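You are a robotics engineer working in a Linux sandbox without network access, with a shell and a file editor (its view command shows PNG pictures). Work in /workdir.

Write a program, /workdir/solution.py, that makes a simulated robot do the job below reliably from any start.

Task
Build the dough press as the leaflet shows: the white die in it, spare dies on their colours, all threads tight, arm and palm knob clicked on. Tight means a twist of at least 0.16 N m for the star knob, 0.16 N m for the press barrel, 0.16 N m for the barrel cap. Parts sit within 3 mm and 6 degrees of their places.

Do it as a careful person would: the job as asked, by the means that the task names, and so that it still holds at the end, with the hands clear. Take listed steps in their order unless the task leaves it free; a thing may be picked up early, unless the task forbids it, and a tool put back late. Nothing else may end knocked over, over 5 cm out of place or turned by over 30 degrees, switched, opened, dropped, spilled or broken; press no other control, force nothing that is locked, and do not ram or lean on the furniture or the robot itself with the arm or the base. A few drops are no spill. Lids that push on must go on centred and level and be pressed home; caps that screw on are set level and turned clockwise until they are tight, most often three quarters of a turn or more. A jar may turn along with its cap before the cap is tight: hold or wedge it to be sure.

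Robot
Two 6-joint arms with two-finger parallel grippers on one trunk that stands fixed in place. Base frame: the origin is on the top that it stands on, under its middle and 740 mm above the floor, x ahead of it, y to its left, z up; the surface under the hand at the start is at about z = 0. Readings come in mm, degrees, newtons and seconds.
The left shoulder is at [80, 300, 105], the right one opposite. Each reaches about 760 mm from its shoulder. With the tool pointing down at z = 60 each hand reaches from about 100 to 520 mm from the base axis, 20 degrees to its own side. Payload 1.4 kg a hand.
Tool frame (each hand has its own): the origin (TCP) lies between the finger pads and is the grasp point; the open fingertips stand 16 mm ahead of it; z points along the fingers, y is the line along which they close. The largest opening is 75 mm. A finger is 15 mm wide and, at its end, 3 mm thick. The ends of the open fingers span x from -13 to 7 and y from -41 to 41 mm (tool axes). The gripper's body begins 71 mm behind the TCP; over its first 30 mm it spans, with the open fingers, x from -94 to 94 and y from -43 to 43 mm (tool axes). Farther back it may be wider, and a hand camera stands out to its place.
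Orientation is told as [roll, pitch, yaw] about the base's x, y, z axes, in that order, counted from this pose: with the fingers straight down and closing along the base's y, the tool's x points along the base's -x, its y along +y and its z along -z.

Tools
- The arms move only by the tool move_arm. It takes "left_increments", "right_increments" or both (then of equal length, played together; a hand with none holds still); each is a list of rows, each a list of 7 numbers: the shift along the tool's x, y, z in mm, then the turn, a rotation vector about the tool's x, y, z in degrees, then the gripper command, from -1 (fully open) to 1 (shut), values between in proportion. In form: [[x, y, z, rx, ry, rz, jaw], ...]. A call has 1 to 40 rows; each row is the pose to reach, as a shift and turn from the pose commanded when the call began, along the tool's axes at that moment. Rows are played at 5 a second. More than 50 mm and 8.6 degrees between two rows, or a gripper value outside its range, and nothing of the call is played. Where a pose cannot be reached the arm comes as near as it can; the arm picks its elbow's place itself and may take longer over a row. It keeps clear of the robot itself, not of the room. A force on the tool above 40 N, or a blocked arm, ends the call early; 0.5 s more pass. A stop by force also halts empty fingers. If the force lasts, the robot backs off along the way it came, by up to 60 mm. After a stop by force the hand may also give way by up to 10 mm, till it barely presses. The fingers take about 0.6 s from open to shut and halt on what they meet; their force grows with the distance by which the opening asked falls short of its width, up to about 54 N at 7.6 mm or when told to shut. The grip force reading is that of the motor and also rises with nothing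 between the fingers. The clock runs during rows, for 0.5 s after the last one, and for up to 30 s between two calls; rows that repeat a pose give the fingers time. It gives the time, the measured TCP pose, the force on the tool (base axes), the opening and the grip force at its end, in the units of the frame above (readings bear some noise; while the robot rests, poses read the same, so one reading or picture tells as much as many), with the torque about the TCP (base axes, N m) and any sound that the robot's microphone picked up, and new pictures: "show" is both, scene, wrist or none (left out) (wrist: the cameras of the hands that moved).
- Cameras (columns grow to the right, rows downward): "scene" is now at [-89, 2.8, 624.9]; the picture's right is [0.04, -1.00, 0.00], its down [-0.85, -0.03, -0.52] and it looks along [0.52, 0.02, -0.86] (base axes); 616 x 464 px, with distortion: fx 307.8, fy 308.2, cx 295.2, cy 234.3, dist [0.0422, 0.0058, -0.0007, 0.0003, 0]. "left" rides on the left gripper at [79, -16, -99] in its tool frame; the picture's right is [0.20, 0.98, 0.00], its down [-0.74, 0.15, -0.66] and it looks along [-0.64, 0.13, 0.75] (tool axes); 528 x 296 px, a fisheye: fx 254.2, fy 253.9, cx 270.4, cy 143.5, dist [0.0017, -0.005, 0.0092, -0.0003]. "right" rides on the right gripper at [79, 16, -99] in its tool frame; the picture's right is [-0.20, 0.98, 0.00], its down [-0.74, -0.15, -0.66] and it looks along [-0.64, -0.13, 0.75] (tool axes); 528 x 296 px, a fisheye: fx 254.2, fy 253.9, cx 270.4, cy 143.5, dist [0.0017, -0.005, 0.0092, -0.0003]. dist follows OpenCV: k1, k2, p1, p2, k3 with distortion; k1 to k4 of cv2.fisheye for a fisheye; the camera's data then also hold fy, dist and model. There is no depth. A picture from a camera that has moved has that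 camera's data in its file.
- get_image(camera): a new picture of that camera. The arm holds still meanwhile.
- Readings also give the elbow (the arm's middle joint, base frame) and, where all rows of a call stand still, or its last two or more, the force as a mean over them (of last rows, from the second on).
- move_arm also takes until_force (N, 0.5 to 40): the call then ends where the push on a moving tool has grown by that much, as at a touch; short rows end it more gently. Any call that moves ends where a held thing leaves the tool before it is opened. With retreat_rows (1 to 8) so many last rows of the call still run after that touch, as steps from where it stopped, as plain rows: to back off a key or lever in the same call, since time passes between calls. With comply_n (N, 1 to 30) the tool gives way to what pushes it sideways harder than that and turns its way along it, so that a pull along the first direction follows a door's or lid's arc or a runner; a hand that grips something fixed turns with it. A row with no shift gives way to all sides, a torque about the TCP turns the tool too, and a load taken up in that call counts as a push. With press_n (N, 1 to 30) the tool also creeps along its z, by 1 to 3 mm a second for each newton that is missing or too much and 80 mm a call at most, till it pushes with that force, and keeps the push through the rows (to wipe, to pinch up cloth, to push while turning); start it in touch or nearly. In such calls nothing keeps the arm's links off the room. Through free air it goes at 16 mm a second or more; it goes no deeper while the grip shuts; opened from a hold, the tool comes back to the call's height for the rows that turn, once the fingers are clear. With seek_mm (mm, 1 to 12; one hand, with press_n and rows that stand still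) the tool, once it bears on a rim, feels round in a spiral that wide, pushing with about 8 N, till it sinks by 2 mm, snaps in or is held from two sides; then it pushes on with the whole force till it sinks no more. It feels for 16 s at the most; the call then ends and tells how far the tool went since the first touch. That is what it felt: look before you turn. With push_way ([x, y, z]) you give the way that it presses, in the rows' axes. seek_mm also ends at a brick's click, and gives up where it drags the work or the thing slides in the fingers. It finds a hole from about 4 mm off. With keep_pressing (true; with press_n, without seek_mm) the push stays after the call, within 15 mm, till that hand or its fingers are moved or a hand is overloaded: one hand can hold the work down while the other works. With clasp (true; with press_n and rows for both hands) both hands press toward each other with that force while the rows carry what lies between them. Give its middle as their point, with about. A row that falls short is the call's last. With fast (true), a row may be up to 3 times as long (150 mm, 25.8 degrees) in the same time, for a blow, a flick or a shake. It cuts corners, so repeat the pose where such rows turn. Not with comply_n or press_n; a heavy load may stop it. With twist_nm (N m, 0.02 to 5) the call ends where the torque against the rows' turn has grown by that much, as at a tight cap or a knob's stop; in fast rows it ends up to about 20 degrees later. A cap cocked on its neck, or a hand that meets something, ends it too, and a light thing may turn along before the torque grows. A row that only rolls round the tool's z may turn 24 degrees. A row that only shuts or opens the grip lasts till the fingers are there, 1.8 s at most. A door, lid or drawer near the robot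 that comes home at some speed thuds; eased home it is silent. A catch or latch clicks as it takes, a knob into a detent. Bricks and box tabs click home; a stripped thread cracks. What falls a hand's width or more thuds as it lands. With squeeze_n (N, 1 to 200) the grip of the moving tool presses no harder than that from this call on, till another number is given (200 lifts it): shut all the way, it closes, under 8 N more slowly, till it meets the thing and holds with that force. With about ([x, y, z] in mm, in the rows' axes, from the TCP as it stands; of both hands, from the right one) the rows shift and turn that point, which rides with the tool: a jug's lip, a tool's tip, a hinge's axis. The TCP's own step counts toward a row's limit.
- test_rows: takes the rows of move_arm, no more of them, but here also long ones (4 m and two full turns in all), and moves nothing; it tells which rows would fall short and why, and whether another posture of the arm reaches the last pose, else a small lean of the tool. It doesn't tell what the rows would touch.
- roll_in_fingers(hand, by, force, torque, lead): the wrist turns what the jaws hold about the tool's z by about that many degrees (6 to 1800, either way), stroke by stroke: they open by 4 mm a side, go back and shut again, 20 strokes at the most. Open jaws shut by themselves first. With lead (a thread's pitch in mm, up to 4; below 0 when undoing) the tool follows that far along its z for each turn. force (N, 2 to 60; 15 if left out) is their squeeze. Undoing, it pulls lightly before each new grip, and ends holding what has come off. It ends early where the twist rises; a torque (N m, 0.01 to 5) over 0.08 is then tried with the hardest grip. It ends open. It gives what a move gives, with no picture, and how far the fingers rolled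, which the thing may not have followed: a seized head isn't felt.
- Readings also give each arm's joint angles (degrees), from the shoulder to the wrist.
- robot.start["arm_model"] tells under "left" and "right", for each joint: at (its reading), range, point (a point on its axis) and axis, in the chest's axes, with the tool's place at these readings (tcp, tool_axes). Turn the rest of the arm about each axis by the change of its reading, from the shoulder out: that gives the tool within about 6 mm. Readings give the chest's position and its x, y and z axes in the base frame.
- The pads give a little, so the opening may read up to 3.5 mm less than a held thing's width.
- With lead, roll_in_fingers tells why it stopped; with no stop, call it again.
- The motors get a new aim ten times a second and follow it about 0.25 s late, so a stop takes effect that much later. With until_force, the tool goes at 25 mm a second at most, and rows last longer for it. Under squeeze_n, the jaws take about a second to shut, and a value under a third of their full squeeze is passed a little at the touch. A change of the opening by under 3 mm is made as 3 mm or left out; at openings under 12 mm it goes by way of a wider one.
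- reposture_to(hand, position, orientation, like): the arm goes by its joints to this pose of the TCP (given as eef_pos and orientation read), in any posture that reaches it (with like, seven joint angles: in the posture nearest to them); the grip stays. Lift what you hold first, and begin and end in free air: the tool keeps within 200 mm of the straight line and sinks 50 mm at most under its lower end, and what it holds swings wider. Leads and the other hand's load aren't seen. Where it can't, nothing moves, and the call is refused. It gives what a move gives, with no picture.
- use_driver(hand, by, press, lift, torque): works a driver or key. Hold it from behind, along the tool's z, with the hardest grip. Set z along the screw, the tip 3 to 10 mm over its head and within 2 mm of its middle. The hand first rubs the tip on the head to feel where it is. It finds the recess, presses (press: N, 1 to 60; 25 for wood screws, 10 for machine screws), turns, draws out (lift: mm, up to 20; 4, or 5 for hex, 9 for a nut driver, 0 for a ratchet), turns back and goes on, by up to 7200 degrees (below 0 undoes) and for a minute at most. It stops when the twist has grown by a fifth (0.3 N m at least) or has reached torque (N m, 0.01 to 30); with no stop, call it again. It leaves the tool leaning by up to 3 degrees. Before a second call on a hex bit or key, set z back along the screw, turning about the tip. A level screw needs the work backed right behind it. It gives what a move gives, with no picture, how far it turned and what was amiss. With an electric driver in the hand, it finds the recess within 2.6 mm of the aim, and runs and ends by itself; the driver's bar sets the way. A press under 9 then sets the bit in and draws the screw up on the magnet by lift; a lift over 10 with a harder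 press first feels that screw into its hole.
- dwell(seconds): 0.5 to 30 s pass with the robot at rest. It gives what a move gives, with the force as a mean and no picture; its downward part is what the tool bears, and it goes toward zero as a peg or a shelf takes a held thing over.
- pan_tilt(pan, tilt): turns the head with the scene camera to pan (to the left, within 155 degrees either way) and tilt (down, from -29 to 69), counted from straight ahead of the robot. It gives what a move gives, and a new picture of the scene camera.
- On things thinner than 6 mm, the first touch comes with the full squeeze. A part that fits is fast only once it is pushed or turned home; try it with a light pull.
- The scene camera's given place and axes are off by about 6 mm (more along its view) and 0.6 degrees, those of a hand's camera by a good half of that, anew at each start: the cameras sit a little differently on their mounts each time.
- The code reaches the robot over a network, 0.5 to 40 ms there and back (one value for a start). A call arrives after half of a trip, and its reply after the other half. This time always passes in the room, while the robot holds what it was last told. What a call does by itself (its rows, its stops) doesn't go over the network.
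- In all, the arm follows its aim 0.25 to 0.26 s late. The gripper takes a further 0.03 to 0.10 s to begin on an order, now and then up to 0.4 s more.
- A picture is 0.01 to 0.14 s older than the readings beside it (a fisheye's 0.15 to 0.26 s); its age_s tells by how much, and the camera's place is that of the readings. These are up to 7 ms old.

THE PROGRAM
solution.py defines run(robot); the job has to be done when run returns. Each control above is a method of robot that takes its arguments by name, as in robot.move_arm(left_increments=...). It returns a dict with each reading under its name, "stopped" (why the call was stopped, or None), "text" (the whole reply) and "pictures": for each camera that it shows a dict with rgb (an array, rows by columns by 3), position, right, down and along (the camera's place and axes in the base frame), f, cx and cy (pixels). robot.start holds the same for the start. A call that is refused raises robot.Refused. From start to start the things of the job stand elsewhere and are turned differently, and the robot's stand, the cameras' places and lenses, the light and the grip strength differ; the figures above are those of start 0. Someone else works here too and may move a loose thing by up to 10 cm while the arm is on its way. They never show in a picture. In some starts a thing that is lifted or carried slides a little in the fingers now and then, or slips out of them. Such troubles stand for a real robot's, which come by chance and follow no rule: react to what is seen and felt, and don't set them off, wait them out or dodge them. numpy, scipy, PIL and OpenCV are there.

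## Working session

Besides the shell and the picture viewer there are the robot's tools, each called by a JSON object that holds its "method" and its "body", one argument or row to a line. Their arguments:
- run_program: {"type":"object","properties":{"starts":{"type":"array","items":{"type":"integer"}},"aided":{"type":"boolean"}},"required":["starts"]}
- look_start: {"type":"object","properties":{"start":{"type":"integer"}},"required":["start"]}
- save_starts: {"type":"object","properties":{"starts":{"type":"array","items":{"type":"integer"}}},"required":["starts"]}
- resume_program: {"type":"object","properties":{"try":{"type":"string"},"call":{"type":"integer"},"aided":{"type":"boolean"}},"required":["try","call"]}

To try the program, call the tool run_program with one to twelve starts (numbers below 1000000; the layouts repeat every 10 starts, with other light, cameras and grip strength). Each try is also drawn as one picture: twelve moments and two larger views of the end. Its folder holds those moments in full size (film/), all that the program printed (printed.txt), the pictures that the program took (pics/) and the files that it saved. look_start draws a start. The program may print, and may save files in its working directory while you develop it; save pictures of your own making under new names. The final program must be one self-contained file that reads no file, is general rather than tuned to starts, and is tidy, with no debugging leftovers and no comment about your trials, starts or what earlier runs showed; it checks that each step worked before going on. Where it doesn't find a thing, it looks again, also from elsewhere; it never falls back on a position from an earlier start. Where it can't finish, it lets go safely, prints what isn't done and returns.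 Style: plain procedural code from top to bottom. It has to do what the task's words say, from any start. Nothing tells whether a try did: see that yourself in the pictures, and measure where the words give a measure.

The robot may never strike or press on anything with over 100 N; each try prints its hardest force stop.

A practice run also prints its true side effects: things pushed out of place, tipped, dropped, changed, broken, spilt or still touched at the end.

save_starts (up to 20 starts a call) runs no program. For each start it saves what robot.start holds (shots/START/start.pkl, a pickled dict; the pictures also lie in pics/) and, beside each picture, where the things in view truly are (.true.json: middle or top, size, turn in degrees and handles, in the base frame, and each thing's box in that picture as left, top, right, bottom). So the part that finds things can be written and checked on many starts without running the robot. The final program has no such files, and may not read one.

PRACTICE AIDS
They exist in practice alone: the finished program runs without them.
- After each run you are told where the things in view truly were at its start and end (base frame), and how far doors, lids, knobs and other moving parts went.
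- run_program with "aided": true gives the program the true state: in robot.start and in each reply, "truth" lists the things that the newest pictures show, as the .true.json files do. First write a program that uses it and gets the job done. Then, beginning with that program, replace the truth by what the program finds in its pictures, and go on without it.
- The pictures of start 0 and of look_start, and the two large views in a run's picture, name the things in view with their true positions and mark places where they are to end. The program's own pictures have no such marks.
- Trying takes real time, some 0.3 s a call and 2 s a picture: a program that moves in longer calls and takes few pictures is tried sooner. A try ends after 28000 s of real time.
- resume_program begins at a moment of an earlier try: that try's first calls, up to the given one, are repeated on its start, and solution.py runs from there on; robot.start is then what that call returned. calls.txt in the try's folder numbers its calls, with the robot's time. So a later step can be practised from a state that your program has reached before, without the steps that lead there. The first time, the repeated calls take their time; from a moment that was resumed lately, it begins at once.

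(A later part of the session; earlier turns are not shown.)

```bash
cd /workdir; cat src/80_run.py dev/hooks.py dev/f1.py dev/build.py dev/sim.py
```

```text
# ---------------------------------------------------------------- the job

def engaged(name):
    """Whether a part is past the last rim on its way, and only has to be made fast."""
    parent, _, rims, fastening = STEPS[name]
    return fastening != 'laid' and JOB['things'][name]['on'] == parent and norm(offset(name)[:2]) < 3 and offset(name)[2] < rims[-1][0] - 1


def take_hold_again(name):
    """Grips a part on its seat; returns the hand and the part's turn."""
    costs = {hand: seating_costs(hand, name, column(name, 'pose')) + (2 * column(name, 'cost') + column(name, 'seating'))[:, None]
             for hand in SIDE}
    hand = min(SIDE, key=lambda hand: costs[hand].min())
    style, k = np.unravel_index(costs[hand].argmin(), costs[hand].shape)
    heading = turns_of(name, 10)[k]
    JOB['things'][name]['pose'] = STEPS[name][1] @ turn('z', heading) @ shift(z=offset(name)[2])
    if costs[hand].min() >= BARRED or not grasp(name, hand, GRIPS[name][style]):
        raise RuntimeError('cannot take hold of the %s again' % name)
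    return hand, heading


def check_seat(name):
    """Makes sure that a part that was let go sits in its place."""
    parent, seat = STEPS[name][:2]
    if not study(name, SIDE) and not study(name, ['scene']):
        find_anew([name], look('scene'))
    T = inv(seat_of(name)) @ where(name)
    allowed = 2 + 0.5 * JOB['tries']
    if norm(T[:2, 3]) > allowed or abs(T[2, 3]) > allowed or lean(T) > 2.2 * allowed:
        raise RuntimeError('the %s is not in its place' % name)
    believe(name, seat @ turn('z', angle(T[1, 0], T[0, 0])), spread(0.4, (0.4, 0.4, 0.7)), parent)


def fit_part(name):
    _, _, rims, fastening = STEPS[name]
    if engaged(name):
        hand, heading = take_hold_again(name)
    else:
        hand = bring(name)
        heading = line_up(name, hand)
        for rim, sink in rims:
            feel_in(name, hand, heading, rim, sink)
    FASTEN[fastening](name, hand, heading)
    check_seat(name)
    JOB['done'].append(name)


def withdraw(hand):
    """Gets a hand clear of the work: a held part goes straight up, empty fingers open and go straight back."""
    load = load_of(hand)
    if abs(posture(hand) - PARKED).max() < 8:
        return
    if JOB[hand]['adrift']:
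        anchor(hand)
    relax(hand)
    if load:
        over = offset(load[0])
        glide(hand, shift(z=max(10, hover(load[0]) - over[2]) if norm(over[:2]) < 15 else 10) @ where(hand))
    else:
        set_jaws(hand, min(75, JOB['reading'][hand + '_opening'] + 18))
        if room(hand, posture(hand), JOB[hand]['opening']) < 20:
            glide(hand, where(hand) @ shift(z=-45))


def attempt(action, *arguments):
    """Carries out an action; tells whether it went well."""
    try:
        action(*arguments)
    except (RuntimeError, JOB['robot'].Refused) as trouble:
        print('trouble:', trouble)
        return False
    return True


def persist(action, *arguments):
    """Tries an action several times, with the hands withdrawn and the table looked over in between."""
    for tries in range(5):
        JOB['tries'] = tries
        if attempt(action, *arguments):
            JOB['tries'] = 0
            return True
        for hand in SIDE:
            attempt(withdraw, hand)
            forget_bends(hand, 0.1)
        attempt(survey)
        for hand in SIDE:
            if load_of(hand) and tries:
                attempt(put_aside, hand)
    return False


def run(robot):
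    JOB.update(robot=robot, reading=robot.start)
    start_belief()
    for hand in SIDE:
        spot(hand, take_in(hand, robot.start['pictures'][hand]))
    picture = take_in('scene', robot.start['pictures']['scene'])
    for names in (FIXTURES[:1], FIXTURES):
        scan(picture, names)
    going = persist(survey) and all(persist(calibrate, hand) for hand in ('right', 'left'))
    for _ in range(len(STEPS) + 5):
        review(look('scene'))
        to_do = [name for name in STEPS if name not in JOB['done']]
        if not going or not to_do:
            break
        going = persist(fit_part, to_do[0])
    for hand in SIDE:
        if load_of(hand):
            attempt(put_aside, hand)
        attempt(park, hand)
    print('not done: ' + ', '.join(to_do) if to_do else 'the dough press is built')

# ================= DEV ONLY
import pickle, time, traceback, os
np.set_printoptions(precision=1,suppress=True,linewidth=220)
DEV={'n':0,'log':open('log.txt','w'),'pics':[],'t0':time.time(),'truth':{},'k':0}
TRUE={'dough press stand':'stand','dough press leaflet':'leaflet','die board':'left board','press parts board':'right board','steel drip cup':'drip cup','press plunger':'plunger','press barrel':'barrel',**{c+' press die':c+' die' for c in('red','yellow','green','blue','white')}}
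def log(*a):
    print('[%d %.0fs]'%(DEV['n'],JOB['reading']['time']),*a,file=DEV['log']);DEV['log'].flush()
def say(*a): log(*a);print('[%d]'%DEV['n'],*a)
def true_pose(n,t):
    R=turn('z',t['yaw']+(90 if n=='leaflet' else 0));c=t['centre']
    if n in('stand','leaflet','left board','right board'): return shift(c[0],c[1],0)@R
    return shift(*c)@R@shift(-53.5*(n=='press arm'),0,-t['size'][2]/2)
def brief(T): return '(%.1f %.1f %.1f | %.1f %.1f yaw %.1f)'%(*T[:3,3],np.degrees(T[0,2]),np.degrees(T[1,2]),angle(T[1,0],T[0,0]))
_act=act
def act(control,**k):
    DEV['n']+=1
    r=_act(control,**k)
    for t in r.get('truth') or []: DEV['truth'][TRUE.get(t['name'],t['name'])]=dict(t,n=DEV['n'])
    extra=[l for l in r['text'].split('\n') if not l.startswith(('time:','left_','right_','chest','head pan','left joints','right joints')) and l.strip()]
    if control!='get_image':
        h=k.get('hand') or ('left' if 'left_increments' in k else 'right')
        o={a:(np.round(b,2).tolist() if a in('push_way','about') else b) for a,b in k.items() if 'increments' not in a and a not in('hand','position','orientation')}
        log('  ',control[:4],h[0],len(k.get(h+'_increments',[])),o or '',where(h)[:3,3],'e',JOB[h]['motors'].round(0),'F',r[h+'_wrist_force'],r[h+'_wrist_torque'],'op',r[h+'_opening'],' / '.join(extra)[:400])
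    return r
_take_in=take_in
def take_in(camera,picture):
    p=_take_in(camera,picture);p['fits']=[];p['n']=DEV['n'];flush_pics();DEV['pics'].append(p)
    pickle.dump(({k:v for k,v in JOB.items() if k!='robot' and k!='reading'},{k:v for k,v in JOB['reading'].items() if k!='pictures'},{k:p[k] for k in p if k not in('smooth','channels','level','ridges','fits','maps')},DEV['truth']),open('v%03d.pkl'%DEV['n'],'wb'))
    return p
def flush_pics():
    for p in DEV['pics']:
        im=cv2.resize(np.ascontiguousarray(p['rgb'][...,::-1]),None,fx=2,fy=2,interpolation=cv2.INTER_CUBIC)
        for f in p['fits']:
            for u,g in zip(f['pixels'],f['hits']):
                x,y=np.round((u+.5)*2-.5).astype(int)
                if 0<=x<im.shape[1]-1 and 0<=y<im.shape[0]-1: im[y:y+2,x:x+2]=(0,255,0) if g>.4 else (255,0,255)
        cv2.imwrite('v%03d.jpg'%p['n'],im[::-1,::-1] if p['model']=='fisheye' else im)
    DEV['pics']=[]
_match=match
def match(name,picture,*a,**k):
    f=_match(name,picture,*a,**k);DEV['last']=f
    if f: picture.setdefault('fits',[]).append(f)
    return f
_spot=spot
def spot(name,picture,*a,**k):
    before=relative(name,picture['camera'])[0];r=_spot(name,picture,*a,**k);f=DEV['last']
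    d=untwist(inv(before)@relative(name,picture['camera'])[0]);t=DEV['truth'].get(name);e=''
    if t and t['n']==picture.get('n'):
        c=apply(where(name),np.array([[53.5*(name=='press arm'),0,t['size'][2]/2]]))[0];e='err %s tilt %.0f/%s'%(c-t['centre'],lean(where(name)),t.get('tilt',0))
    log('spot',name,picture['camera'][:5],r,'m %.2f n %d s %.1f'%(f['match'],f['amount'],f['strain']) if f else '','d',d,e)
    return r
def snapshot(tag):
    pickle.dump({k:v for k,v in JOB.items() if k!='robot' and k!='reading'},open('snap%03d.pkl'%DEV['n'],'wb'));log('SNAP',tag)
def guarded(f):
    def run(robot):
        try: f(robot)
        except Exception: say(traceback.format_exc()[-900:])
        flush_pics();pickle.dump(DEV.get('steers'),open('steers.pkl','wb'));say('real %.0f s, sim %.0f s, cpu %.0f s'%(time.time()-DEV['t0'],JOB['reading']['time'],time.process_time()))
    return run
_glide=glide
def glide(hand,T,*a,**k):
    r=_glide(hand,T,*a,**k);l=load_of(hand)
    if l and norm(offset(l[0])[:2])<12:
        S=seat_of(l[0]);w=inv(S)@T@l[1]
        log('      want',w[:3,3],'got',offset(l[0]),'tilt',np.degrees((inv(S)@where(l[0]))[:2,2]),'f',np.array(k.get('force',0)),'lead',JOB[hand]['command']-JOB[hand]['motors'])
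    return r
def seen(name): 
    t=DEV['truth'].get(name,{});return '%s c=%s yaw %s tilt %s (call %s)'%(name,t.get('centre'),t.get('yaw'),t.get('tilt'),t.get('n'))
_swing=swing
def swing(name,h,grip,hs,*c,**k):
    A=seat_of(name);r=_swing(name,h,grip,hs,*c,**k);a,b=hs
    w=inv(A@turn('z',b))@where(h)@inv(grip)
    if b<a and 'force' in k: log('      swing %.0f short %.1f'%(b-a,angle(w[1,0],w[0,0])),w[:3,3],'h %.1f'%c[0][1],'tq',r[h+'_wrist_torque'],'grip',r[h+'_grip_force'],'STOP' if r['stopped'] else '')
    return r
_study=study
def study(name,cameras):
    r=_study(name,cameras);T=inv(seat_of(name))@where(name);c=relative(name,STEPS[name][0])[2]
    log('  == STUDY',name,offset(name),'tilt',np.degrees(T[:2,2]),'sd',np.sqrt(np.diag(c))[:3].round(2).tolist(),seen(name));return r
_steer=steer
def steer(hand,way,rest=2,force=(0,0,0),**k):
    a=JOB[hand];m0=a['motors'].copy();sag=a['sag'].copy();r=_steer(hand,way,rest,force,**k);l=load_of(hand)
    DEV.setdefault('steers',[]).append(dict(n=DEV['n'],hand=hand,way=np.array(way),m0=m0,m=a['motors'],c=a['command'],push=a['push'],sag=sag,rest=rest,force=np.array(force),load=l,u=lead_for(hand,posture(hand),(0,0,1))-lead_for(hand,posture(hand),0),q=posture(hand)))
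    return r
def traced(name,show=lambda r:''):
    f=globals()[name]
    def g(*a,**k):
        w=[x if isinstance(x,(str,float,int)) else '.' for x in a];log('>>',name,*w)
        if name=='fit_part': snapshot(a[0])
        r=f(*a,**k);log('<<',name,*w,show(r));return r
    globals()[name]=g
for _n in ('survey','calibrate','fold_napkin','fit_part','withdraw','put_aside','set_down','take_hold_again','check_seat','feel_in','let_go'): traced(_n)
traced('grasp',str);traced('line_up',str);traced('watch',str)
traced('plan',lambda r:(r[0],round(angle(np.hypot(r[1]['pose'][0,2],r[1]['pose'][1,2]),-r[1]['pose'][2,2])),r[1]['width'],None if r[2] is None else brief(r[2])))
_scan=scan
def scan(picture,names):
    was=[n for n in names if lost(n)];_scan(picture,names);picture['fits']=[f for f in picture.get('fits',[]) if f['match']>.5]
    def err(n):
        t=DEV['truth'].get(n);return (apply(where(n),np.array([[53.5*(n=='press arm'),0,t['size'][2]/2]]))[0]-t['centre'])[:2].round().tolist() if t else middle_of(n)
    if was: log('SCAN',picture['camera'],{n:None if lost(n) else err(n) for n in was})
def attempt(action,*a):
    try: action(*a)
    except (RuntimeError,JOB['robot'].Refused) as e:
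        say('TROUBLE',a,str(e)[:300]);DEV['troubles']=DEV.get('troubles',0)+1
        if DEV['troubles']>DEV.get('most',99): raise Exception('too many troubles')
        return False
    return True
DEV['most']=5
run=guarded(run)
"""build.py final | build.py exp.py [snapshot.pkl]"""
import glob,sys,base64,zlib,pickle
s=''.join(open(f).read() for f in sorted(glob.glob('/workdir/src/*.py'))).rstrip()+'\n'
if sys.argv[1]!='final':
    s+=open('/workdir/dev/hooks.py').read()
    if len(sys.argv)>2:
        b=base64.b64encode(zlib.compress(open(sys.argv[2],'rb').read())).decode()
        s+=f"import base64,zlib\ndef restore(robot):\n    JOB.update(pickle.loads(zlib.decompress(base64.b64decode('{b}'))),robot=robot,reading=robot.start);DEV['n']={int(sys.argv[2][-7:-4])}\n"
    s+=open(sys.argv[1]).read()
open('/workdir/solution.py','w').write(s);compile(s,'solution.py','exec');print(len(s.split('\n')),'lines')
"""dry run of solution.py (dev build) with a simple kinematic world and oracle vision (finds crashes / logic errors): sim.py layout"""
import sys,pickle,os,numpy as np
i=int(sys.argv[1]);SV,ST,LTS=pickle.load(open('/tmp/ds.pkl','rb'));L=LTS[i]
R=pickle.load(open(f'/workdir/shots/{i}/start.pkl','rb'));os.makedirs(f'/tmp/dry{i}',exist_ok=True);os.chdir(f'/tmp/dry{i}')
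src=open('/workdir/solution.py').read()
G={};exec(compile(src,'solution.py','exec'),G)
for k in 'shift turn twist untwist inv norm apply forward inverse DOWN SHAPES STEPS SIDE JOB LAG spread angle lean true_pose GRIPS PITCHES Rotation'.split(): globals()[k]=G[k]
HEAD={1:-123,2:-170,3:-46,4:73,5:12,6:79,7:45,8:-66,9:120};W={}
L.setdefault('white die',dict(centre=[553,441,6],yaw=0,size=[46,46,12]));L.setdefault('green die',dict(centre=[521,532,6],yaw=0,size=[46,46,12]));L.setdefault('leaflet',dict(centre=[560,100,0],yaw=-90))
for n,t in L.items():
    if n in SHAPES:
        P=true_pose(n,t)
        if n=='cleaning pin':P=shift(*t['centre'][:2],8.5)
        if n=='barrel' and t.get('tilt',0)>45:P=shift(*t['centre'])@turn('z',HEAD[i])@turn('y',93)@shift(z=-42.5)
        W[n]=P
seat=lambda n:W[STEPS[n][0]]@STEPS[n][1]
class Robot:
    class Refused(Exception): pass
    def __init__(s):
        s.r=dict(R);s.start=dict(R);s.T={};s.q={};s.held={};s.left={};s.cam={};s.eye=G['given_pose'](R['pictures']['scene']);s.sp=R['pictures']['scene'];s.text=''
        for h in SIDE:
            a,b,c=R[h+'_orientation'];s.T[h]=shift(*R[h+'_eef_pos'])@turn('z',c)@turn('y',b)@turn('x',a)@DOWN;s.q[h]=inverse(h,s.T[h]);s.cam[h]=inv(s.T[h])@G['given_pose'](R['pictures'][h])
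    def tool(s,h): return forward(h,s.q[h]+G['bend_terms'](h,s.q[h],inverse(h,s.T[h])-s.q[h])@G['BENDS'])
    def out(s,stopped=None,**k):
        for h in s.T: T=forward(h,s.q[h]);s.r[h+'_eef_pos']=T[:3,3].tolist();s.r[h+'_orientation']=Rotation.from_matrix((T@DOWN)[:3,:3]).as_euler('xyz',degrees=True).tolist()
        s.r.pop('pictures',0);t=s.text;s.text='';return dict(s.r,text=t,stopped=stopped,truth=[],**k)
    def move_arm(s,**k):
        stop=None
        for h in s.T:
            if h+'_increments' in k:
                w=np.array(k[h+'_increments']);T0=s.T[h];s.r['time']+=.2*len(w)+.5;s.r[h+'_wrist_torque']=[0,0,0.05]
                st=untwist(inv(twist(np.r_[np.zeros((1,6)),w[:-1,:6]]))@twist(w[:,:6]));lim=3 if k.get('fast') else 1
                if norm(st[:,:3],axis=1).max()>50*lim or norm(st[:,3:],axis=1).max()>8.6*lim or abs(w[:,6]).max()>1: raise s.Refused('rows too long')
                for row in w:
                    s.T[h]=T0@twist(row[:6]);c=inverse(h,s.T[h]);before=s.tool(h);q0=s.q[h]
                    if h in s.held: c=c-G['lead_for'](h,s.q[h],0)
                    s.q[h]=np.clip(s.q[h],c-LAG,c+LAG)
                    if h in s.held:
                        n,g=s.held[h];d=inv(seat(n))@s.tool(h)@g;floor=0
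                        if norm(d[:2,3])<12 and d[2,3]<30 and n in PITCHES:
                            s.left.setdefault(n,5.9);e=inv(before)@s.tool(h);r=angle(*(s.tool(h)@inv(before))[1::-1,0]);s.left[n]=s.left[n]+min(r,0)*PITCHES[n]/360;floor=max(s.left[n],0)
                            if s.left[n]<0:
                                s.r[h+'_wrist_torque']=[0,0,.5]
                                if 'twist_nm' in k: stop='the torque grew'
                        if norm(d[:2,3])<(40 if d[2,3]<0 else 12) and d[2,3]<floor and d[2,3]>-80 and (n,'near') in s.left:
                            if d[2,3]<-8 and STEPS[n][3]=='clicked': s.text='heard: snap'
                            s.q[h]=s.q[h]+inverse(h,seat(n)@shift(z=floor)@inv(shift(*d[:3,3]))@d@inv(g))-inverse(h,s.tool(h))
                        if norm(d[:2,3])<5 and d[2,3]<20: s.left[n,'near']=1
                        W[n]=s.tool(h)@g
                        if stop: s.T[h]=forward(h,s.q[h]);break
                o=(1-w[-1,6])*37.5
                if o<1 and h not in s.held:
                    T=s.tool(h);c=[(norm(apply(inv(T)@W[n],np.array([g['pose']@[0,0,g['depth'],1]])[:,:3])[0]-(0,0,g['depth'])),n,g['width']) for n in GRIPS for g in GRIPS[n]];d,n,wd=min(c)
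                    if d<8: s.held[h]=(n,inv(T)@W[n]);s.r[h+'_opening']=wd-1
                    else: s.r[h+'_opening']=0
                elif o>1:
                    s.r[h+'_opening']=o
                    if h in s.held:
                        n,g=s.held.pop(h);d=inv(seat(n))@W[n];yaw=turn('z',angle(d[1,0],d[0,0]))
                        if norm(d[:2,3])<6: W[n]=seat(n)@yaw@shift(z=max(0,s.left.get(n,0)))
                        else: W[n]=shift(*W[n][:2,3],G['support'](*W[n][:2,3])[0][0])@turn('z',angle(W[n][1,0],W[n][0,0]))
        return s.out(stop)
    def reposture_to(s,hand,**k): s.T[hand]=forward(hand,s.q[hand]);s.r['time']+=1;return s.out()
    def pan_tilt(s,**k): s.r['time']+=1;return s.out(pictures={'scene':s.sp})
    def get_image(s,camera): return {'pictures':{camera:R['pictures'][camera]},'text':'','stopped':None}
rb=Robot()
def eye(c): return rb.eye if c=='scene camera' else rb.tool(c.split()[0])@rb.cam[c.split()[0]]
def match(name,picture,leeway):
    c=picture['camera'];T,_,cov=G['relative'](name,c);form=G['form_of'](name)
    if name in SIDE: true=inv(rb.cam[name])
    else: true=inv(eye(c))@W[name]
    if len(G['visible'](picture,form,T,[]))<12: return None
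    I=np.diag([9,9,9,4,4,4.]);d=untwist(inv(T)@true)
    if name in STEPS and name!='press arm': true=true@turn('z',-angle(*(inv(T)@true)[1::-1,0]));I[5,5]=0;d=untwist(inv(T)@true)
    st=d@inv(2*cov+leeway+spread(.7,.5))@d
    return {'pose':true,'information':I,'pull':np.zeros(6),'match':.9 if st<20 else .2,'amount':50,'strain':st,'pixels':np.zeros((1,2)),'hits':np.ones(1)}
def scan(picture,names):
    for n in names:
        if G['lost'](n) and n in W: G['believe'](n,W[n],spread((50,50,.5),(1,1,10)));G['learn'](n,picture['camera'],inv(eye(picture['camera']))@W[n],np.eye(6)/4)
    if not G['lost']('cleaning pin') and G['lost']('holder'): G['believe']('holder',shift(*W['cleaning pin'][:2,3]),spread(0,0))
G['_match']=match;G['_scan']=scan;G['chart']=lambda p:JOB.update(walls=np.array([640,820 if i==2 else 690.]));G['flush_pics']=lambda:G['DEV'].update(pics=[])
G['run'](rb)
print({n:(inv(seat(n))@W[n])[:3,3].round(1).tolist() for n in STEPS if norm((inv(seat(n))@W[n])[:3,3])>.5})
```

```bash
cd /workdir/runs/019_start202; grep -n "fit_part\|TROUBLE" log.txt | cut -c1-150; sed -n '/^\[35[0-9] /,/^\[400 /p' log.txt | grep -v "spot\|want" | cut -c1-230 | head -90
```

```text
42:[16 38s] >> fit_part red die
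93:[37 67s] TROUBLE ('red die',) the red die is not in its place
111:[46 84s] >> fit_part red die
168:[70 117s] << fit_part red die 
170:[71 117s] >> fit_part yellow die
229:[97 157s] << fit_part yellow die 
232:[98 157s] >> fit_part green die
291:[124 196s] << fit_part green die 
293:[125 196s] >> fit_part blue die
351:[151 237s] TROUBLE ('blue die',) the blue die is not in its place
369:[160 252s] >> fit_part blue die
381:[167 268s] TROUBLE ('blue die',) missed the blue die
396:[173 279s] >> fit_part blue die
459:[199 313s] << fit_part blue die 
461:[200 313s] >> fit_part cleaning pin
539:[233 359s] << fit_part cleaning pin 
541:[234 359s] >> fit_part drip cup
598:[259 398s] << fit_part drip cup 
600:[260 398s] >> fit_part press arm
650:[289 448s] TROUBLE ('press arm',) the press arm cannot be seated with this grip
665:[295 459s] >> fit_part press arm
745:[329 506s] << fit_part press arm 
747:[330 506s] >> fit_part star knob
937:[435 720s] TROUBLE ('star knob',) the left arm stopped: stopped in row 19 (left hand): the held thing left the tool; the commanded pose is now the
953:[442 731s] >> fit_part star knob
1024:[480 804s] << fit_part star knob 
1027:[481 804s] >> fit_part white die
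1112:[513 852s] << fit_part white die 
1114:[514 852s] >> fit_part barrel
1272:[595 1057s] << fit_part barrel 
1274:[596 1057s] >> fit_part plunger
1356:[624 1101s] << fit_part plunger 
1358:[625 1101s] >> fit_part barrel cap
1574:[723 1309s] << fit_part barrel cap 
1576:[724 1309s] >> fit_part palm knob
1668:[755 1354s] << fit_part palm knob 
[351 541s]   == STUDY star knob [-2.3 -1.9 16.6] tilt [-0.4  0.3] sd [1.84, 2.97, 0.79] star knob c=[318.0, 297.0, 129.0] yaw 38.0 tilt 1 (call 351)
[352 544s]    move l 7 {'fast': False} [316.6 290.7 132. ] e [  3.  -2. 105.  68.  92.  -4.] F [-1.6, 4.1, 9.5] [-0.91, -0.09, -0.03] op 34.2 
[353 544s]   == STUDY star knob [-0.4 -1.2 12.1] tilt [-0.2  0.7] sd [1.86, 2.99, 0.84] star knob c=[319.0, 295.0, 124.0] yaw 38.0 tilt 0 (call 353)
[354 546s]    move l 7 {'fast': False} [316.7 294.  132.2] e [  3.  -3. 105.  67.  93.  -4.] F [4.0, -0.5, 8.4] [-0.15, 0.31, 0.06] op 34.2 
[355 546s]   == STUDY star knob [-0.3 -0.6 11.8] tilt [-1.5 -0.3] sd [1.7, 2.79, 0.72] star knob c=[319.0, 295.0, 124.0] yaw 39.0 tilt 0 (call 355)
[356 549s]    move l 9 {'fast': False} [316.7 290.1 131.5] e [  3.  -3. 105.  67.  93.  -2.] F [-0.7, 6.0, 10.7] [-1.1, -0.07, 0.04] op 34.2 
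[357 549s]   == STUDY star knob [-0.9 -0.4 11.7] tilt [-0.8 -0.3] sd [1.56, 2.57, 0.7] star knob c=[319.0, 295.0, 124.0] yaw 40.0 tilt 0 (call 357)
[358 552s]    move l 7 {'fast': False} [316.4 292.4 131.6] e [  4.  -3. 105.  67.  93.  -2.] F [-2.0, 3.3, 10.9] [-1.01, -0.16, 0.03] op 34.2 
[360 552s]   == STUDY star knob [ 0.4 -0.6  9.6] tilt [1.7 2.8] sd [1.87, 3.04, 0.81] star knob c=[319.0, 295.0, 124.0] yaw 40.0 tilt 0 (call 360)
[360 552s] << feel_in star knob left 130.0 13 2 
[361 554s]    move l 3 {'fast': False} [317.2 292.3 131.9] e [  4.  -3. 105.  67.  93.  -2.] F [-1.2, 3.4, 11.0] [-0.66, -0.07, 0.1] op 34.2 
[362 555s]    move l 4 {'fast': False} [317.2 292.3 132. ] e [  4.  -3. 106.  67.  93.  -3.] F [-1.1, 1.4, 13.7] [-0.35, -0.12, 0.1] op 34.2 
[364 555s]   == STUDY star knob [-0.2 -0.6  8. ] tilt [-0.2  0.9] sd [0.45, 0.39, 0.4] star knob c=[319.0, 295.0, 124.0] yaw 40.0 tilt 0 (call 364)
[365 559s]    move r 13 {'fast': True} [ 345.  -300.7  518.9] e [  1. -36.  94.  14.  89.   0.] F [-0.6, 1.3, 4.8] [-0.08, 0.14, 0.02] op 74.9 
[366 560s]    move l 1 {'fast': False, 'squeeze_n': 22} [316.9 292.2 131.7] e [  4.  -3. 106.  67.  94.  -3.] F [-1.3, 2.5, 13.3] [-0.5, -0.09, 0.07] op 34.6 
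[367 565s]    move l 17 {'fast': False, 'twist_nm': 0.25} [319.1 295.4 131.2] e [   2.   -4.  106.   80.   79. -108.] F [-5.4, -1.3, -0.7] [0.07, -0.02, 0.1] op 34.6 
[367 565s]       swing -105 short 0.0 [-0.7  0.2  7.3] h 7.5 tq [0.07, -0.02, 0.1] grip 24.9 
[368 566s]    move l 1 {'fast': False, 'squeeze_n': 200} [319.3 294.  131.2] e [   3.   -4.  106.   80.   79. -108.] F [0.1, -0.5, 0.3] [-0.02, -0.02, 0.01] op 55.4 
[369 570s]    move l 13 {'fast': True} [319.8 290.8 129. ] e [  0.   2. 101.  82. 102.  90.] F [-6.2, -0.2, -3.8] [-0.01, -0.07, -0.05] op 55.4 
[370 572s]    move l 1 {'fast': False, 'squeeze_n': 22} [319.3 289.1 129.6] e [ -0.   2. 101.  83. 102.  91.] F [-6.4, -1.7, -0.1] [0.05, -0.21, 0.01] op 35.6 
[371 580s]    move l 30 {'fast': False, 'twist_nm': 0.25} [319.6 294.4 128.7] e [   2.   -4.  107.   79.   78. -107.] F [-5.4, -1.3, -0.3] [0.07, 0.05, 0.09] op 35.3 
[371 580s]       swing -200 short 0.8 [-1.7  0.9  5. ] h 6.7 tq [0.07, 0.05, 0.09] grip 17.5 
[372 581s]    move l 1 {'fast': False, 'squeeze_n': 200} [319.7 295.2 128.8] e [   2.   -4.  106.   79.   78. -108.] F [0.4, 0.5, 0.4] [-0.02, 0.02, -0.03] op 56.2 
[373 584s]    move l 13 {'fast': True} [318.8 291.1 128.3] e [ -0.   1. 102.  82. 102.  89.] F [-6.5, -0.4, -3.8] [0.02, -0.03, -0.07] op 56.2 
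[374 586s]    move l 1 {'fast': False, 'squeeze_n': 22} [319.2 289.1 128.6] e [ -0.   2. 101.  82. 102.  91.] F [-4.4, -1.1, -0.6] [0.1, -0.07, -0.04] op 35.6 
[375 594s]    move l 30 {'fast': False, 'twist_nm': 0.25} [319.5 294.3 127.7] e [   2.   -4.  107.   79.   78. -108.] F [-3.5, -1.8, 0.0] [0.2, 0.35, 0.08] op 35.3 
[375 594s]       swing -200 short 0.4 [-1.7  0.7  4. ] h 5.9 tq [0.2, 0.35, 0.08] grip 17.2 
[376 595s]    move l 1 {'fast': False, 'squeeze_n': 200} [319.5 295.2 127.5] e [   2.   -4.  107.   79.   78. -108.] F [-3.9, 0.2, -2.3] [0.09, -0.07, -0.01] op 56.5 
[377 599s]    move l 13 {'fast': True} [319.1 290.7 127.4] e [  0.   1. 102.  81. 102.  88.] F [-4.9, -1.6, -4.7] [-0.04, -0.01, -0.03] op 56.5 
[378 601s]    move l 1 {'fast': False, 'squeeze_n': 22} [319.4 288.5 128.3] e [  0.   2. 101.  82. 102.  91.] F [-6.4, 0.0, -0.3] [0.09, -0.12, -0.04] op 34.9 
[379 610s]    move l 30 {'fast': True, 'twist_nm': 0.25} [319.5 294.9 127.5] e [   2.   -4.  107.   79.   78. -107.] F [-3.7, -2.1, -0.3] [0.19, 0.15, 0.1] op 34.6 
[379 610s]       swing -200 short 0.9 [-2.5  1.1  3.8] h 5.0 tq [0.19, 0.15, 0.1] grip 17.3 
[380 611s]    move l 1 {'fast': False, 'squeeze_n': 200} [319.7 296.3 127.5] e [   2.   -4.  107.   79.   78. -108.] F [-0.1, 0.1, 0.6] [-0.02, 0.01, 0.02] op 55.8 
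[381 614s]    move l 13 {'fast': True} [319.5 290.  127.1] e [  0.   2. 102.  81. 102.  88.] F [-5.4, -0.6, -4.1] [-0.01, -0.06, -0.04] op 55.8 
[382 616s]    move l 1 {'fast': False, 'squeeze_n': 22} [318.9 288.5 127.2] e [  0.   2. 102.  82. 102.  90.] F [-6.3, -0.6, 0.2] [0.05, -0.12, -0.12] op 35.6 
[383 624s]    move l 30 {'fast': False, 'twist_nm': 0.25} [319.7 294.9 126.3] e [   2.   -4.  107.   78.   79. -107.] F [-3.8, -0.9, -0.2] [0.11, 0.13, 0.08] op 35.3 
[383 624s]       swing -200 short 0.6 [-2.1  1.2  2.6] h 4.2 tq [0.11, 0.13, 0.08] grip 17.4 
[384 625s]    move l 1 {'fast': False, 'squeeze_n': 200} [319.3 294.3 126. ] e [   2.   -4.  107.   78.   78. -107.] F [-4.0, -0.3, -2.4] [0.09, -0.01, 0.06] op 56.5 
[385 628s]    move l 13 {'fast': True} [318.3 290.2 125.3] e [ -0.   1. 102.  81. 102.  87.] F [-6.6, -2.0, -4.2] [-0.04, -0.02, -0.07] op 56.5 
[386 630s]    move l 1 {'fast': False, 'squeeze_n': 22} [319.  289.5 126. ] e [ -0.   2. 102.  82. 102.  90.] F [-5.7, -0.5, 0.4] [0.07, -0.13, -0.07] op 35.6 
[387 638s]    move l 30 {'fast': False, 'twist_nm': 0.25} [319.7 293.7 125.8] e [   2.   -4.  107.   77.   78. -102.] F [1.9, 0.1, 2.1] [0.27, 0.18, -0.16] op 35.3 stopped in row 30 (left hand): the torque grew by the amount asked
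[387 638s]       swing -200 short 6.4 [-1.3  0.6  1.9] h 3.4 tq [0.27, 0.18, -0.16] grip 17.4 STOP
[388 639s]    repo l 0  [319.3 295.1 125.6] e [   2.   -4.  107.   77.   78. -101.] F [-0.3, -0.3, 0.9] [-0.01, -0.01, 0.08] op 35.3 
[389 639s]    move l 1 {'fast': False, 'squeeze_n': 200} [319.3 295.1 125.6] e [   2.   -4.  107.   77.   78. -101.] F [-0.3, -0.1, 0.6] [0.0, 0.04, 0.11] op 34.9 
[390 640s]    move l 3 {'fast': False} [319.  293.3 125.5] e [   2.   -4.  107.   77.   78. -102.] F [3.3, 0.7, -0.3] [-0.1, 0.67, 0.12] op 34.9 
[390 640s]       swing -2 short 0.6 [-0.9  0.5  1.7] h 3.4 tq [-0.1, 0.67, 0.12] grip 55.2 
[391 642s]    move l 3 {'fast': False} [319.3 294.8 125.5] e [   2.   -4.  107.   78.   78. -104.] F [1.3, 2.1, -4.0] [-0.08, 0.72, 0.17] op 34.9 
[391 642s]       swing -2 short 0.4 [-1.1  0.6  1.7] h 3.4 tq [-0.08, 0.72, 0.17] grip 55.4 
[392 643s]    move l 3 {'fast': False} [319.2 294.6 125.5] e [   3.   -4.  107.   78.   78. -106.] F [2.1, 2.2, -4.1] [-0.03, 0.68, 0.13] op 34.9 
[392 643s]       swing -2 short 0.3 [-1.1  0.5  1.8] h 3.4 tq [-0.03, 0.68, 0.13] grip 54.9 
[393 644s]    move l 3 {'fast': False} [318.8 295.6 125.9] e [   2.   -4.  107.   78.   78. -107.] F [-0.1, 0.1, -6.0] [0.06, 0.63, 0.15] op 34.9 
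[393 644s]       swing -2 short 0.2 [-0.6 -0.3  2.2] h 3.4 tq [0.06, 0.63, 0.15] grip 55.0 
[394 645s]    move l 3 {'fast': False} [318.5 295.9 126. ] e [   2.   -4.  107.   79.   78. -110.] F [-1.0, -1.2, -5.6] [0.34, 0.7, 0.15] op 34.9 
[394 645s]       swing -2 short -0.3 [-1.9 -0.3  2.3] h 3.4 tq [0.34, 0.7, 0.15] grip 56.0 
[395 646s]    move l 1 {'fast': False} [319.2 294.4 125.7] e [   2.   -4.  107.   79.   78. -110.] F [1.8, 0.5, 0.0] [0.15, 0.86, -0.07] op 34.9 
[396 647s]    move l 1 {'fast': False, 'squeeze_n': 200} [319.8 294.3 126.1] e [   2.   -4.  107.   79.   78. -110.] F [-0.7, -0.1, 0.2] [-0.02, 0.01, 0.02] op 55.8 
[397 650s]    move l 13 {'fast': True} [319.6 289.3 124.9] e [  0.   2. 102.  81. 102.  88.] F [-6.0, -1.3, -3.5] [-0.04, -0.05, -0.03] op 55.8 
[398 652s]    move l 1 {'fast': False, 'squeeze_n': 22} [319.1 288.4 125.6] e [  0.   2. 102.  81. 102.  90.] F [-5.9, 0.4, -0.4] [0.01, -0.12, -0.1] op 34.9 
[399 663s]    move l 30 {'fast': False, 'twist_nm': 0.25} [319.4 294.1 125.2] e [   2.   -4.  107.   77.   78. -100.] F [1.0, -0.8, 2.1] [0.29, 0.52, -0.25] op 34.6 stopped in row 29 (left hand): the torque grew by the amount aske
[399 663s]       swing -200 short 7.4 [-1.8  0.5  1.3] h 2.6 tq [0.29, 0.52, -0.25] grip 17.6 STOP
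[400 664s]    repo l 0  [319.2 295.3 125. ] e [   2.   -4.  107.   77.   78. -100.] F [-1.2, -0.4, 0.8] [0.05, 0.19, 0.02] op 34.6 
```

```bash
cd /workdir/runs/019_start202; sed -n '/^\[411 /,/^\[481 /p' log.txt | grep "swing\|TROU\|STUDY\|>>" | cut -c1-170 | head -50; echo; sed -n '/^\[514 /,/^\[596 /p' log.txt | grep "swing\|TROU\|STUDY" | cut -c1-170;  echo; sed -n '/^\[625 /,/^\[724 /p' log.txt | grep "swing\|TROU\|STUDY" | cut -c1-170
```

```text
[411 685s]       swing -200 short 86.2 [-1.6 -2.3  1.8] h 1.8 tq [-0.38, 0.41, -0.16] grip 17.2 STOP
[414 688s]       swing -2 short 0.8 [-2.2  2.   1.9] h 2.1 tq [-0.48, 0.09, 0.14] grip 55.4 
[415 689s]       swing -2 short 0.4 [-2.1  2.   1.8] h 2.1 tq [-0.79, 0.32, 0.13] grip 55.2 
[416 690s]       swing -2 short 0.7 [-2.   2.   1.8] h 2.1 tq [-0.82, 0.69, 0.16] grip 55.5 
[417 691s]       swing -2 short 0.6 [-2.1  1.4  1.7] h 2.1 tq [-0.65, 0.43, 0.19] grip 55.2 
[418 692s]       swing -2 short 0.5 [-2.   1.4  1.7] h 2.1 tq [-0.71, 0.58, 0.17] grip 56.1 
[423 701s]       swing -200 short 178.7 [-1.9  3.1  1.1] h 1.3 tq [-0.19, -0.22, -0.11] grip 15.6 STOP
[426 704s]       swing -2 short 0.7 [ 3.7 -4.1  1.3] h 2.0 tq [-0.14, -0.63, 0.2] grip 54.4 
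[427 705s]       swing -2 short 0.8 [ 3.7 -4.2  1.3] h 2.0 tq [-0.26, -0.64, 0.16] grip 53.5 
[428 706s]       swing -2 short 1.4 [ 3.8 -3.9  1.2] h 2.0 tq [-0.22, -0.58, 0.32] grip 53.0 
[429 707s]       swing -2 short 2.1 [ 4.  -4.1  1.2] h 2.0 tq [-0.22, -0.66, 0.31] grip 53.0 
[430 708s]       swing -2 short 2.1 [ 4.4 -5.1  1.2] h 2.0 tq [-0.26, -0.58, 0.34] grip 53.0 
[435 720s] TROUBLE ('star knob',) the left arm stopped: stopped in row 19 (left hand): the held thing left the tool; the commanded pose is now the measured one
[435 720s] >> withdraw left
[439 725s] >> withdraw right
[439 725s] >> survey
[442 731s] >> fit_part star knob
[442 731s] >> take_hold_again star knob
[442 731s] >> grasp star knob left .
[453 744s]   == STUDY star knob [ 0.1 -2.3  3.6] tilt [-0.8  1.8] sd [0.75, 0.3, 0.67] star knob c=[320.0, 295.0, 119.0] yaw -121.0 tilt 0 (call 453)
[455 752s]       swing -110 short 0.6 [-2.  -0.4  2.4] h 3.2 tq [-0.22, -0.13, 0.07] grip 24.8 
[459 766s]       swing -220 short 0.8 [-1.9 -0.5  1.9] h 2.2 tq [-0.14, 0.05, 0.11] grip 16.9 
[463 781s]       swing -220 short 1.5 [-2.9 -1.   1. ] h 1.3 tq [0.01, -0.03, 0.24] grip 17.6 
[467 790s]       swing -220 short -172.6 [-1.8  0.5  0.5] h 0.4 tq [-0.08, -0.03, -0.41] grip 19.2 STOP
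[470 793s]       swing -2 short 1.7 [ 2.4 -0.3  0.6] h 1.2 tq [-0.08, -0.05, 0.36] grip 56.0 
[471 795s]       swing -2 short 1.9 [ 1.9 -0.2  0.6] h 1.2 tq [-0.05, -0.04, 0.51] grip 56.4 
[475 800s] >> watch right . . left camera
[478 804s]   == STUDY star knob [ 0.   0.4 -1.1] tilt [-0.8 -0.2] sd [0.27, 0.32, 0.36] star knob c=[320.0, 295.0, 117.0] yaw 38.0 tilt 0 (call 478)
[478 804s] >> check_seat star knob
[480 804s]   == STUDY star knob [ 0.   0.5 -1.1] tilt [-1.2 -0.3] sd [0.26, 0.3, 0.3] star knob c=[320.0, 295.0, 117.0] yaw 38.0 tilt 0 (call 480)

[527 887s]   == STUDY barrel [-1.8  1.3 36.8] tilt [-0.2 -1.4] sd [0.43, 0.31, 0.3] barrel c=[319.0, 207.0, 187.0] yaw -177.0 tilt 2 (call 527)
[530 890s]   == STUDY barrel [-1.9 -2.7 11. ] tilt [0.7 0.8] sd [0.35, 0.25, 0.23] barrel c=[317.0, 207.0, 161.0] yaw -178.0 tilt 1 (call 530)
[535 895s]   == STUDY barrel [ 0.3 -0.  11.3] tilt [-0.1 -0. ] sd [0.33, 0.24, 0.21] barrel c=[319.0, 205.0, 161.0] yaw -178.0 tilt 0 (call 535)
[540 900s]   == STUDY barrel [ 0.3 -0.3  5.5] tilt [ 0.1 -0.1] sd [0.32, 0.23, 0.2] barrel c=[319.0, 205.0, 156.0] yaw -177.0 tilt 0 (call 540)
[544 904s]   == STUDY barrel [0.1 0.5 5.7] tilt [ 0.1 -0.5] sd [0.31, 0.22, 0.2] barrel c=[319.0, 205.0, 156.0] yaw -177.0 tilt 0 (call 544)
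[547 914s]       swing -90 short 0.2 [ 0.4 -0.9  5.3] h 5.2 tq [0.17, 0.18, 0.04] grip 25.3 
[551 928s]       swing -140 short 0.1 [ 0.1 -1.3  2.3] h 4.4 tq [0.15, 0.14, 0.02] grip 18.0 
[555 942s]       swing -140 short -0.1 [-0.3 -1.1  1.4] h 3.6 tq [0.12, 0.15, 0.06] grip 17.4 
[559 956s]       swing -140 short 0.2 [-0.8 -1.2  0.2] h 2.8 tq [0.12, 0.12, 0.09] grip 17.6 
[563 971s]       swing -140 short -0.2 [-0.9 -1.  -1.1] h 2.1 tq [0.17, -0.01, 0.09] grip 17.6 
[567 987s]       swing -140 short -0.4 [ 0.5 -1.4 -1.1] h 1.3 tq [0.09, -0.03, 0.01] grip 17.4 
[571 1000s]       swing -140 short 0.1 [-0.8 -1.2 -1.9] h 0.5 tq [0.12, 0.1, 0.02] grip 17.2 
[575 1014s]       swing -140 short -0.3 [ 1.2 -1.6 -3.3] h 0.0 tq [0.15, 0.01, 0.08] grip 17.2 
[579 1030s]       swing -140 short -0.2 [ 0.1 -1.7 -3.1] h 0.0 tq [0.13, 0.15, 0.12] grip 17.6 
[583 1044s]       swing -140 short 12.1 [ 0.6 -0.6 -3.1] h 0.0 tq [-0.1, -0.12, -0.22] grip 18.6 STOP
[586 1046s]       swing -2 short 1.3 [ 0.7 -1.1 -2.8] h 0.0 tq [0.44, -0.44, 1.13] grip 56.2 
[593 1057s]   == STUDY barrel [-0.2  0.  -0.2] tilt [0.2 0.5] sd [0.3, 0.32, 0.27] barrel c=[319.0, 206.0, 150.0] yaw -177.0 tilt 0 (call 593)
[595 1057s]   == STUDY barrel [-0.3  0.  -0.2] tilt [0.1 0.6] sd [0.28, 0.3, 0.23] barrel c=[319.0, 206.0, 150.0] yaw -177.0 tilt 0 (call 595)

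[636 1128s]   == STUDY barrel cap [-0.3 -2.5 71.4] tilt [0.6 1.5] sd [0.39, 0.39, 0.27] barrel cap c=[317.0, 206.0, 259.0] yaw -60.0 tilt 1 (call 636)
[639 1131s]   == STUDY barrel cap [-1.  -1.3 48.8] tilt [-0.  -0.3] sd [0.3, 0.32, 0.24] barrel cap c=[318.0, 207.0, 237.0] yaw -60.0 tilt 1 (call 639)
[644 1136s]   == STUDY barrel cap [-0.2 -0.1 40.2] tilt [0.  0.2] sd [0.28, 0.29, 0.2] barrel cap c=[319.0, 206.0, 228.0] yaw -60.0 tilt 1 (call 644)
[647 1139s]   == STUDY barrel cap [-0.3  0.2 15.7] tilt [-0.6 -0. ] sd [0.26, 0.28, 0.19] barrel cap c=[319.0, 206.0, 204.0] yaw -60.0 tilt 1 (call 647)
[652 1144s]   == STUDY barrel cap [0.2 0.  6.7] tilt [ 0.3 -0. ] sd [0.25, 0.26, 0.2] barrel cap c=[319.0, 205.0, 195.0] yaw -60.0 tilt 0 (call 652)
[656 1148s]   == STUDY barrel cap [0.  0.5 7. ] tilt [ 0.3 -0.3] sd [0.24, 0.26, 0.2] barrel cap c=[319.0, 205.0, 194.0] yaw -61.0 tilt 0 (call 656)
[659 1157s]       swing -90 short 0.3 [ 0.4 -2.7  5.9] h 6.5 tq [0.1, 0.11, 0.14] grip 25.5 
[663 1170s]       swing -120 short 0.1 [ 0.  -2.1  2.5] h 5.9 tq [0.22, 0.01, 0.14] grip 18.1 
[667 1183s]       swing -120 short -0.2 [ 0.9 -3.2  1.6] h 5.2 tq [0.12, 0.07, 0.07] grip 17.7 
[671 1196s]       swing -120 short -0.0 [ 0.6 -3.   1.5] h 4.5 tq [0.1, 0.01, 0.12] grip 16.9 
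[675 1210s]       swing -120 short -0.2 [ 0.2 -2.5  0.8] h 3.9 tq [0.21, -0.01, 0.11] grip 17.4 
[679 1222s]       swing -120 short 0.1 [-0.1 -1.9 -0.5] h 3.2 tq [0.14, 0.01, 0.1] grip 17.5 
[683 1235s]       swing -120 short 0.3 [ 0.5 -3.1 -1.7] h 2.5 tq [0.05, 0.23, 0.12] grip 17.2 
[687 1248s]       swing -120 short -0.1 [ 0.4 -2.5 -1.2] h 1.9 tq [0.12, 0.03, 0.13] grip 17.9 
[691 1260s]       swing -120 short 0.2 [ 0.4 -3.1 -3.8] h 1.2 tq [0.06, 0.11, 0.09] grip 17.5 
[695 1273s]       swing -120 short -0.5 [ 0.5 -2.7 -2.8] h 0.5 tq [0.12, 0.03, 0.09] grip 17.3 
[699 1284s]       swing -120 short 48.8 [ 0.4 -1.3 -4. ] h 0.0 tq [0.02, 0.04, -0.3] grip 17.3 STOP
[702 1286s]       swing -2 short 1.1 [-0.4 -1.1 -3.6] h 0.2 tq [0.01, -0.15, 0.36] grip 57.6 
[703 1287s]       swing -2 short -0.3 [-0.3 -1.  -3.5] h 0.2 tq [0.35, -0.14, 0.39] grip 57.6 
[704 1288s]       swing -2 short -0.5 [-0.2 -1.1 -3.6] h 0.2 tq [0.3, -0.43, 0.39] grip 57.0 
[705 1290s]       swing -2 short -0.3 [-0.3 -0.9 -3.4] h 0.2 tq [0.49, -0.27, 0.37] grip 57.9 
[706 1291s]       swing -2 short 0.1 [-0.8 -0.8 -3.4] h 0.2 tq [0.43, -0.22, 0.35] grip 57.1 
[711 1297s]       swing -120 short 115.3 [ 0.2  0.4 -2.9] h 0.0 tq [-0.37, -0.18, -0.38] grip 19.3 STOP
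[714 1300s]       swing -2 short 1.4 [ 1.5 -0.7 -3. ] h 0.2 tq [0.2, 0.29, 0.75] grip 55.5 
[721 1309s]   == STUDY barrel cap [0.1 0.5 0.4] tilt [-0.1  0. ] sd [0.24, 0.33, 0.28] barrel cap c=[318.0, 205.0, 188.0] yaw -60.0 tilt 0 (call 721)
[723 1309s]   == STUDY barrel cap [0.1 0.4 0.5] tilt [-0.1 -0. ] sd [0.22, 0.31, 0.24] barrel cap c=[318.0, 205.0, 188.0] yaw -60.0 tilt 0 (call 723)
```

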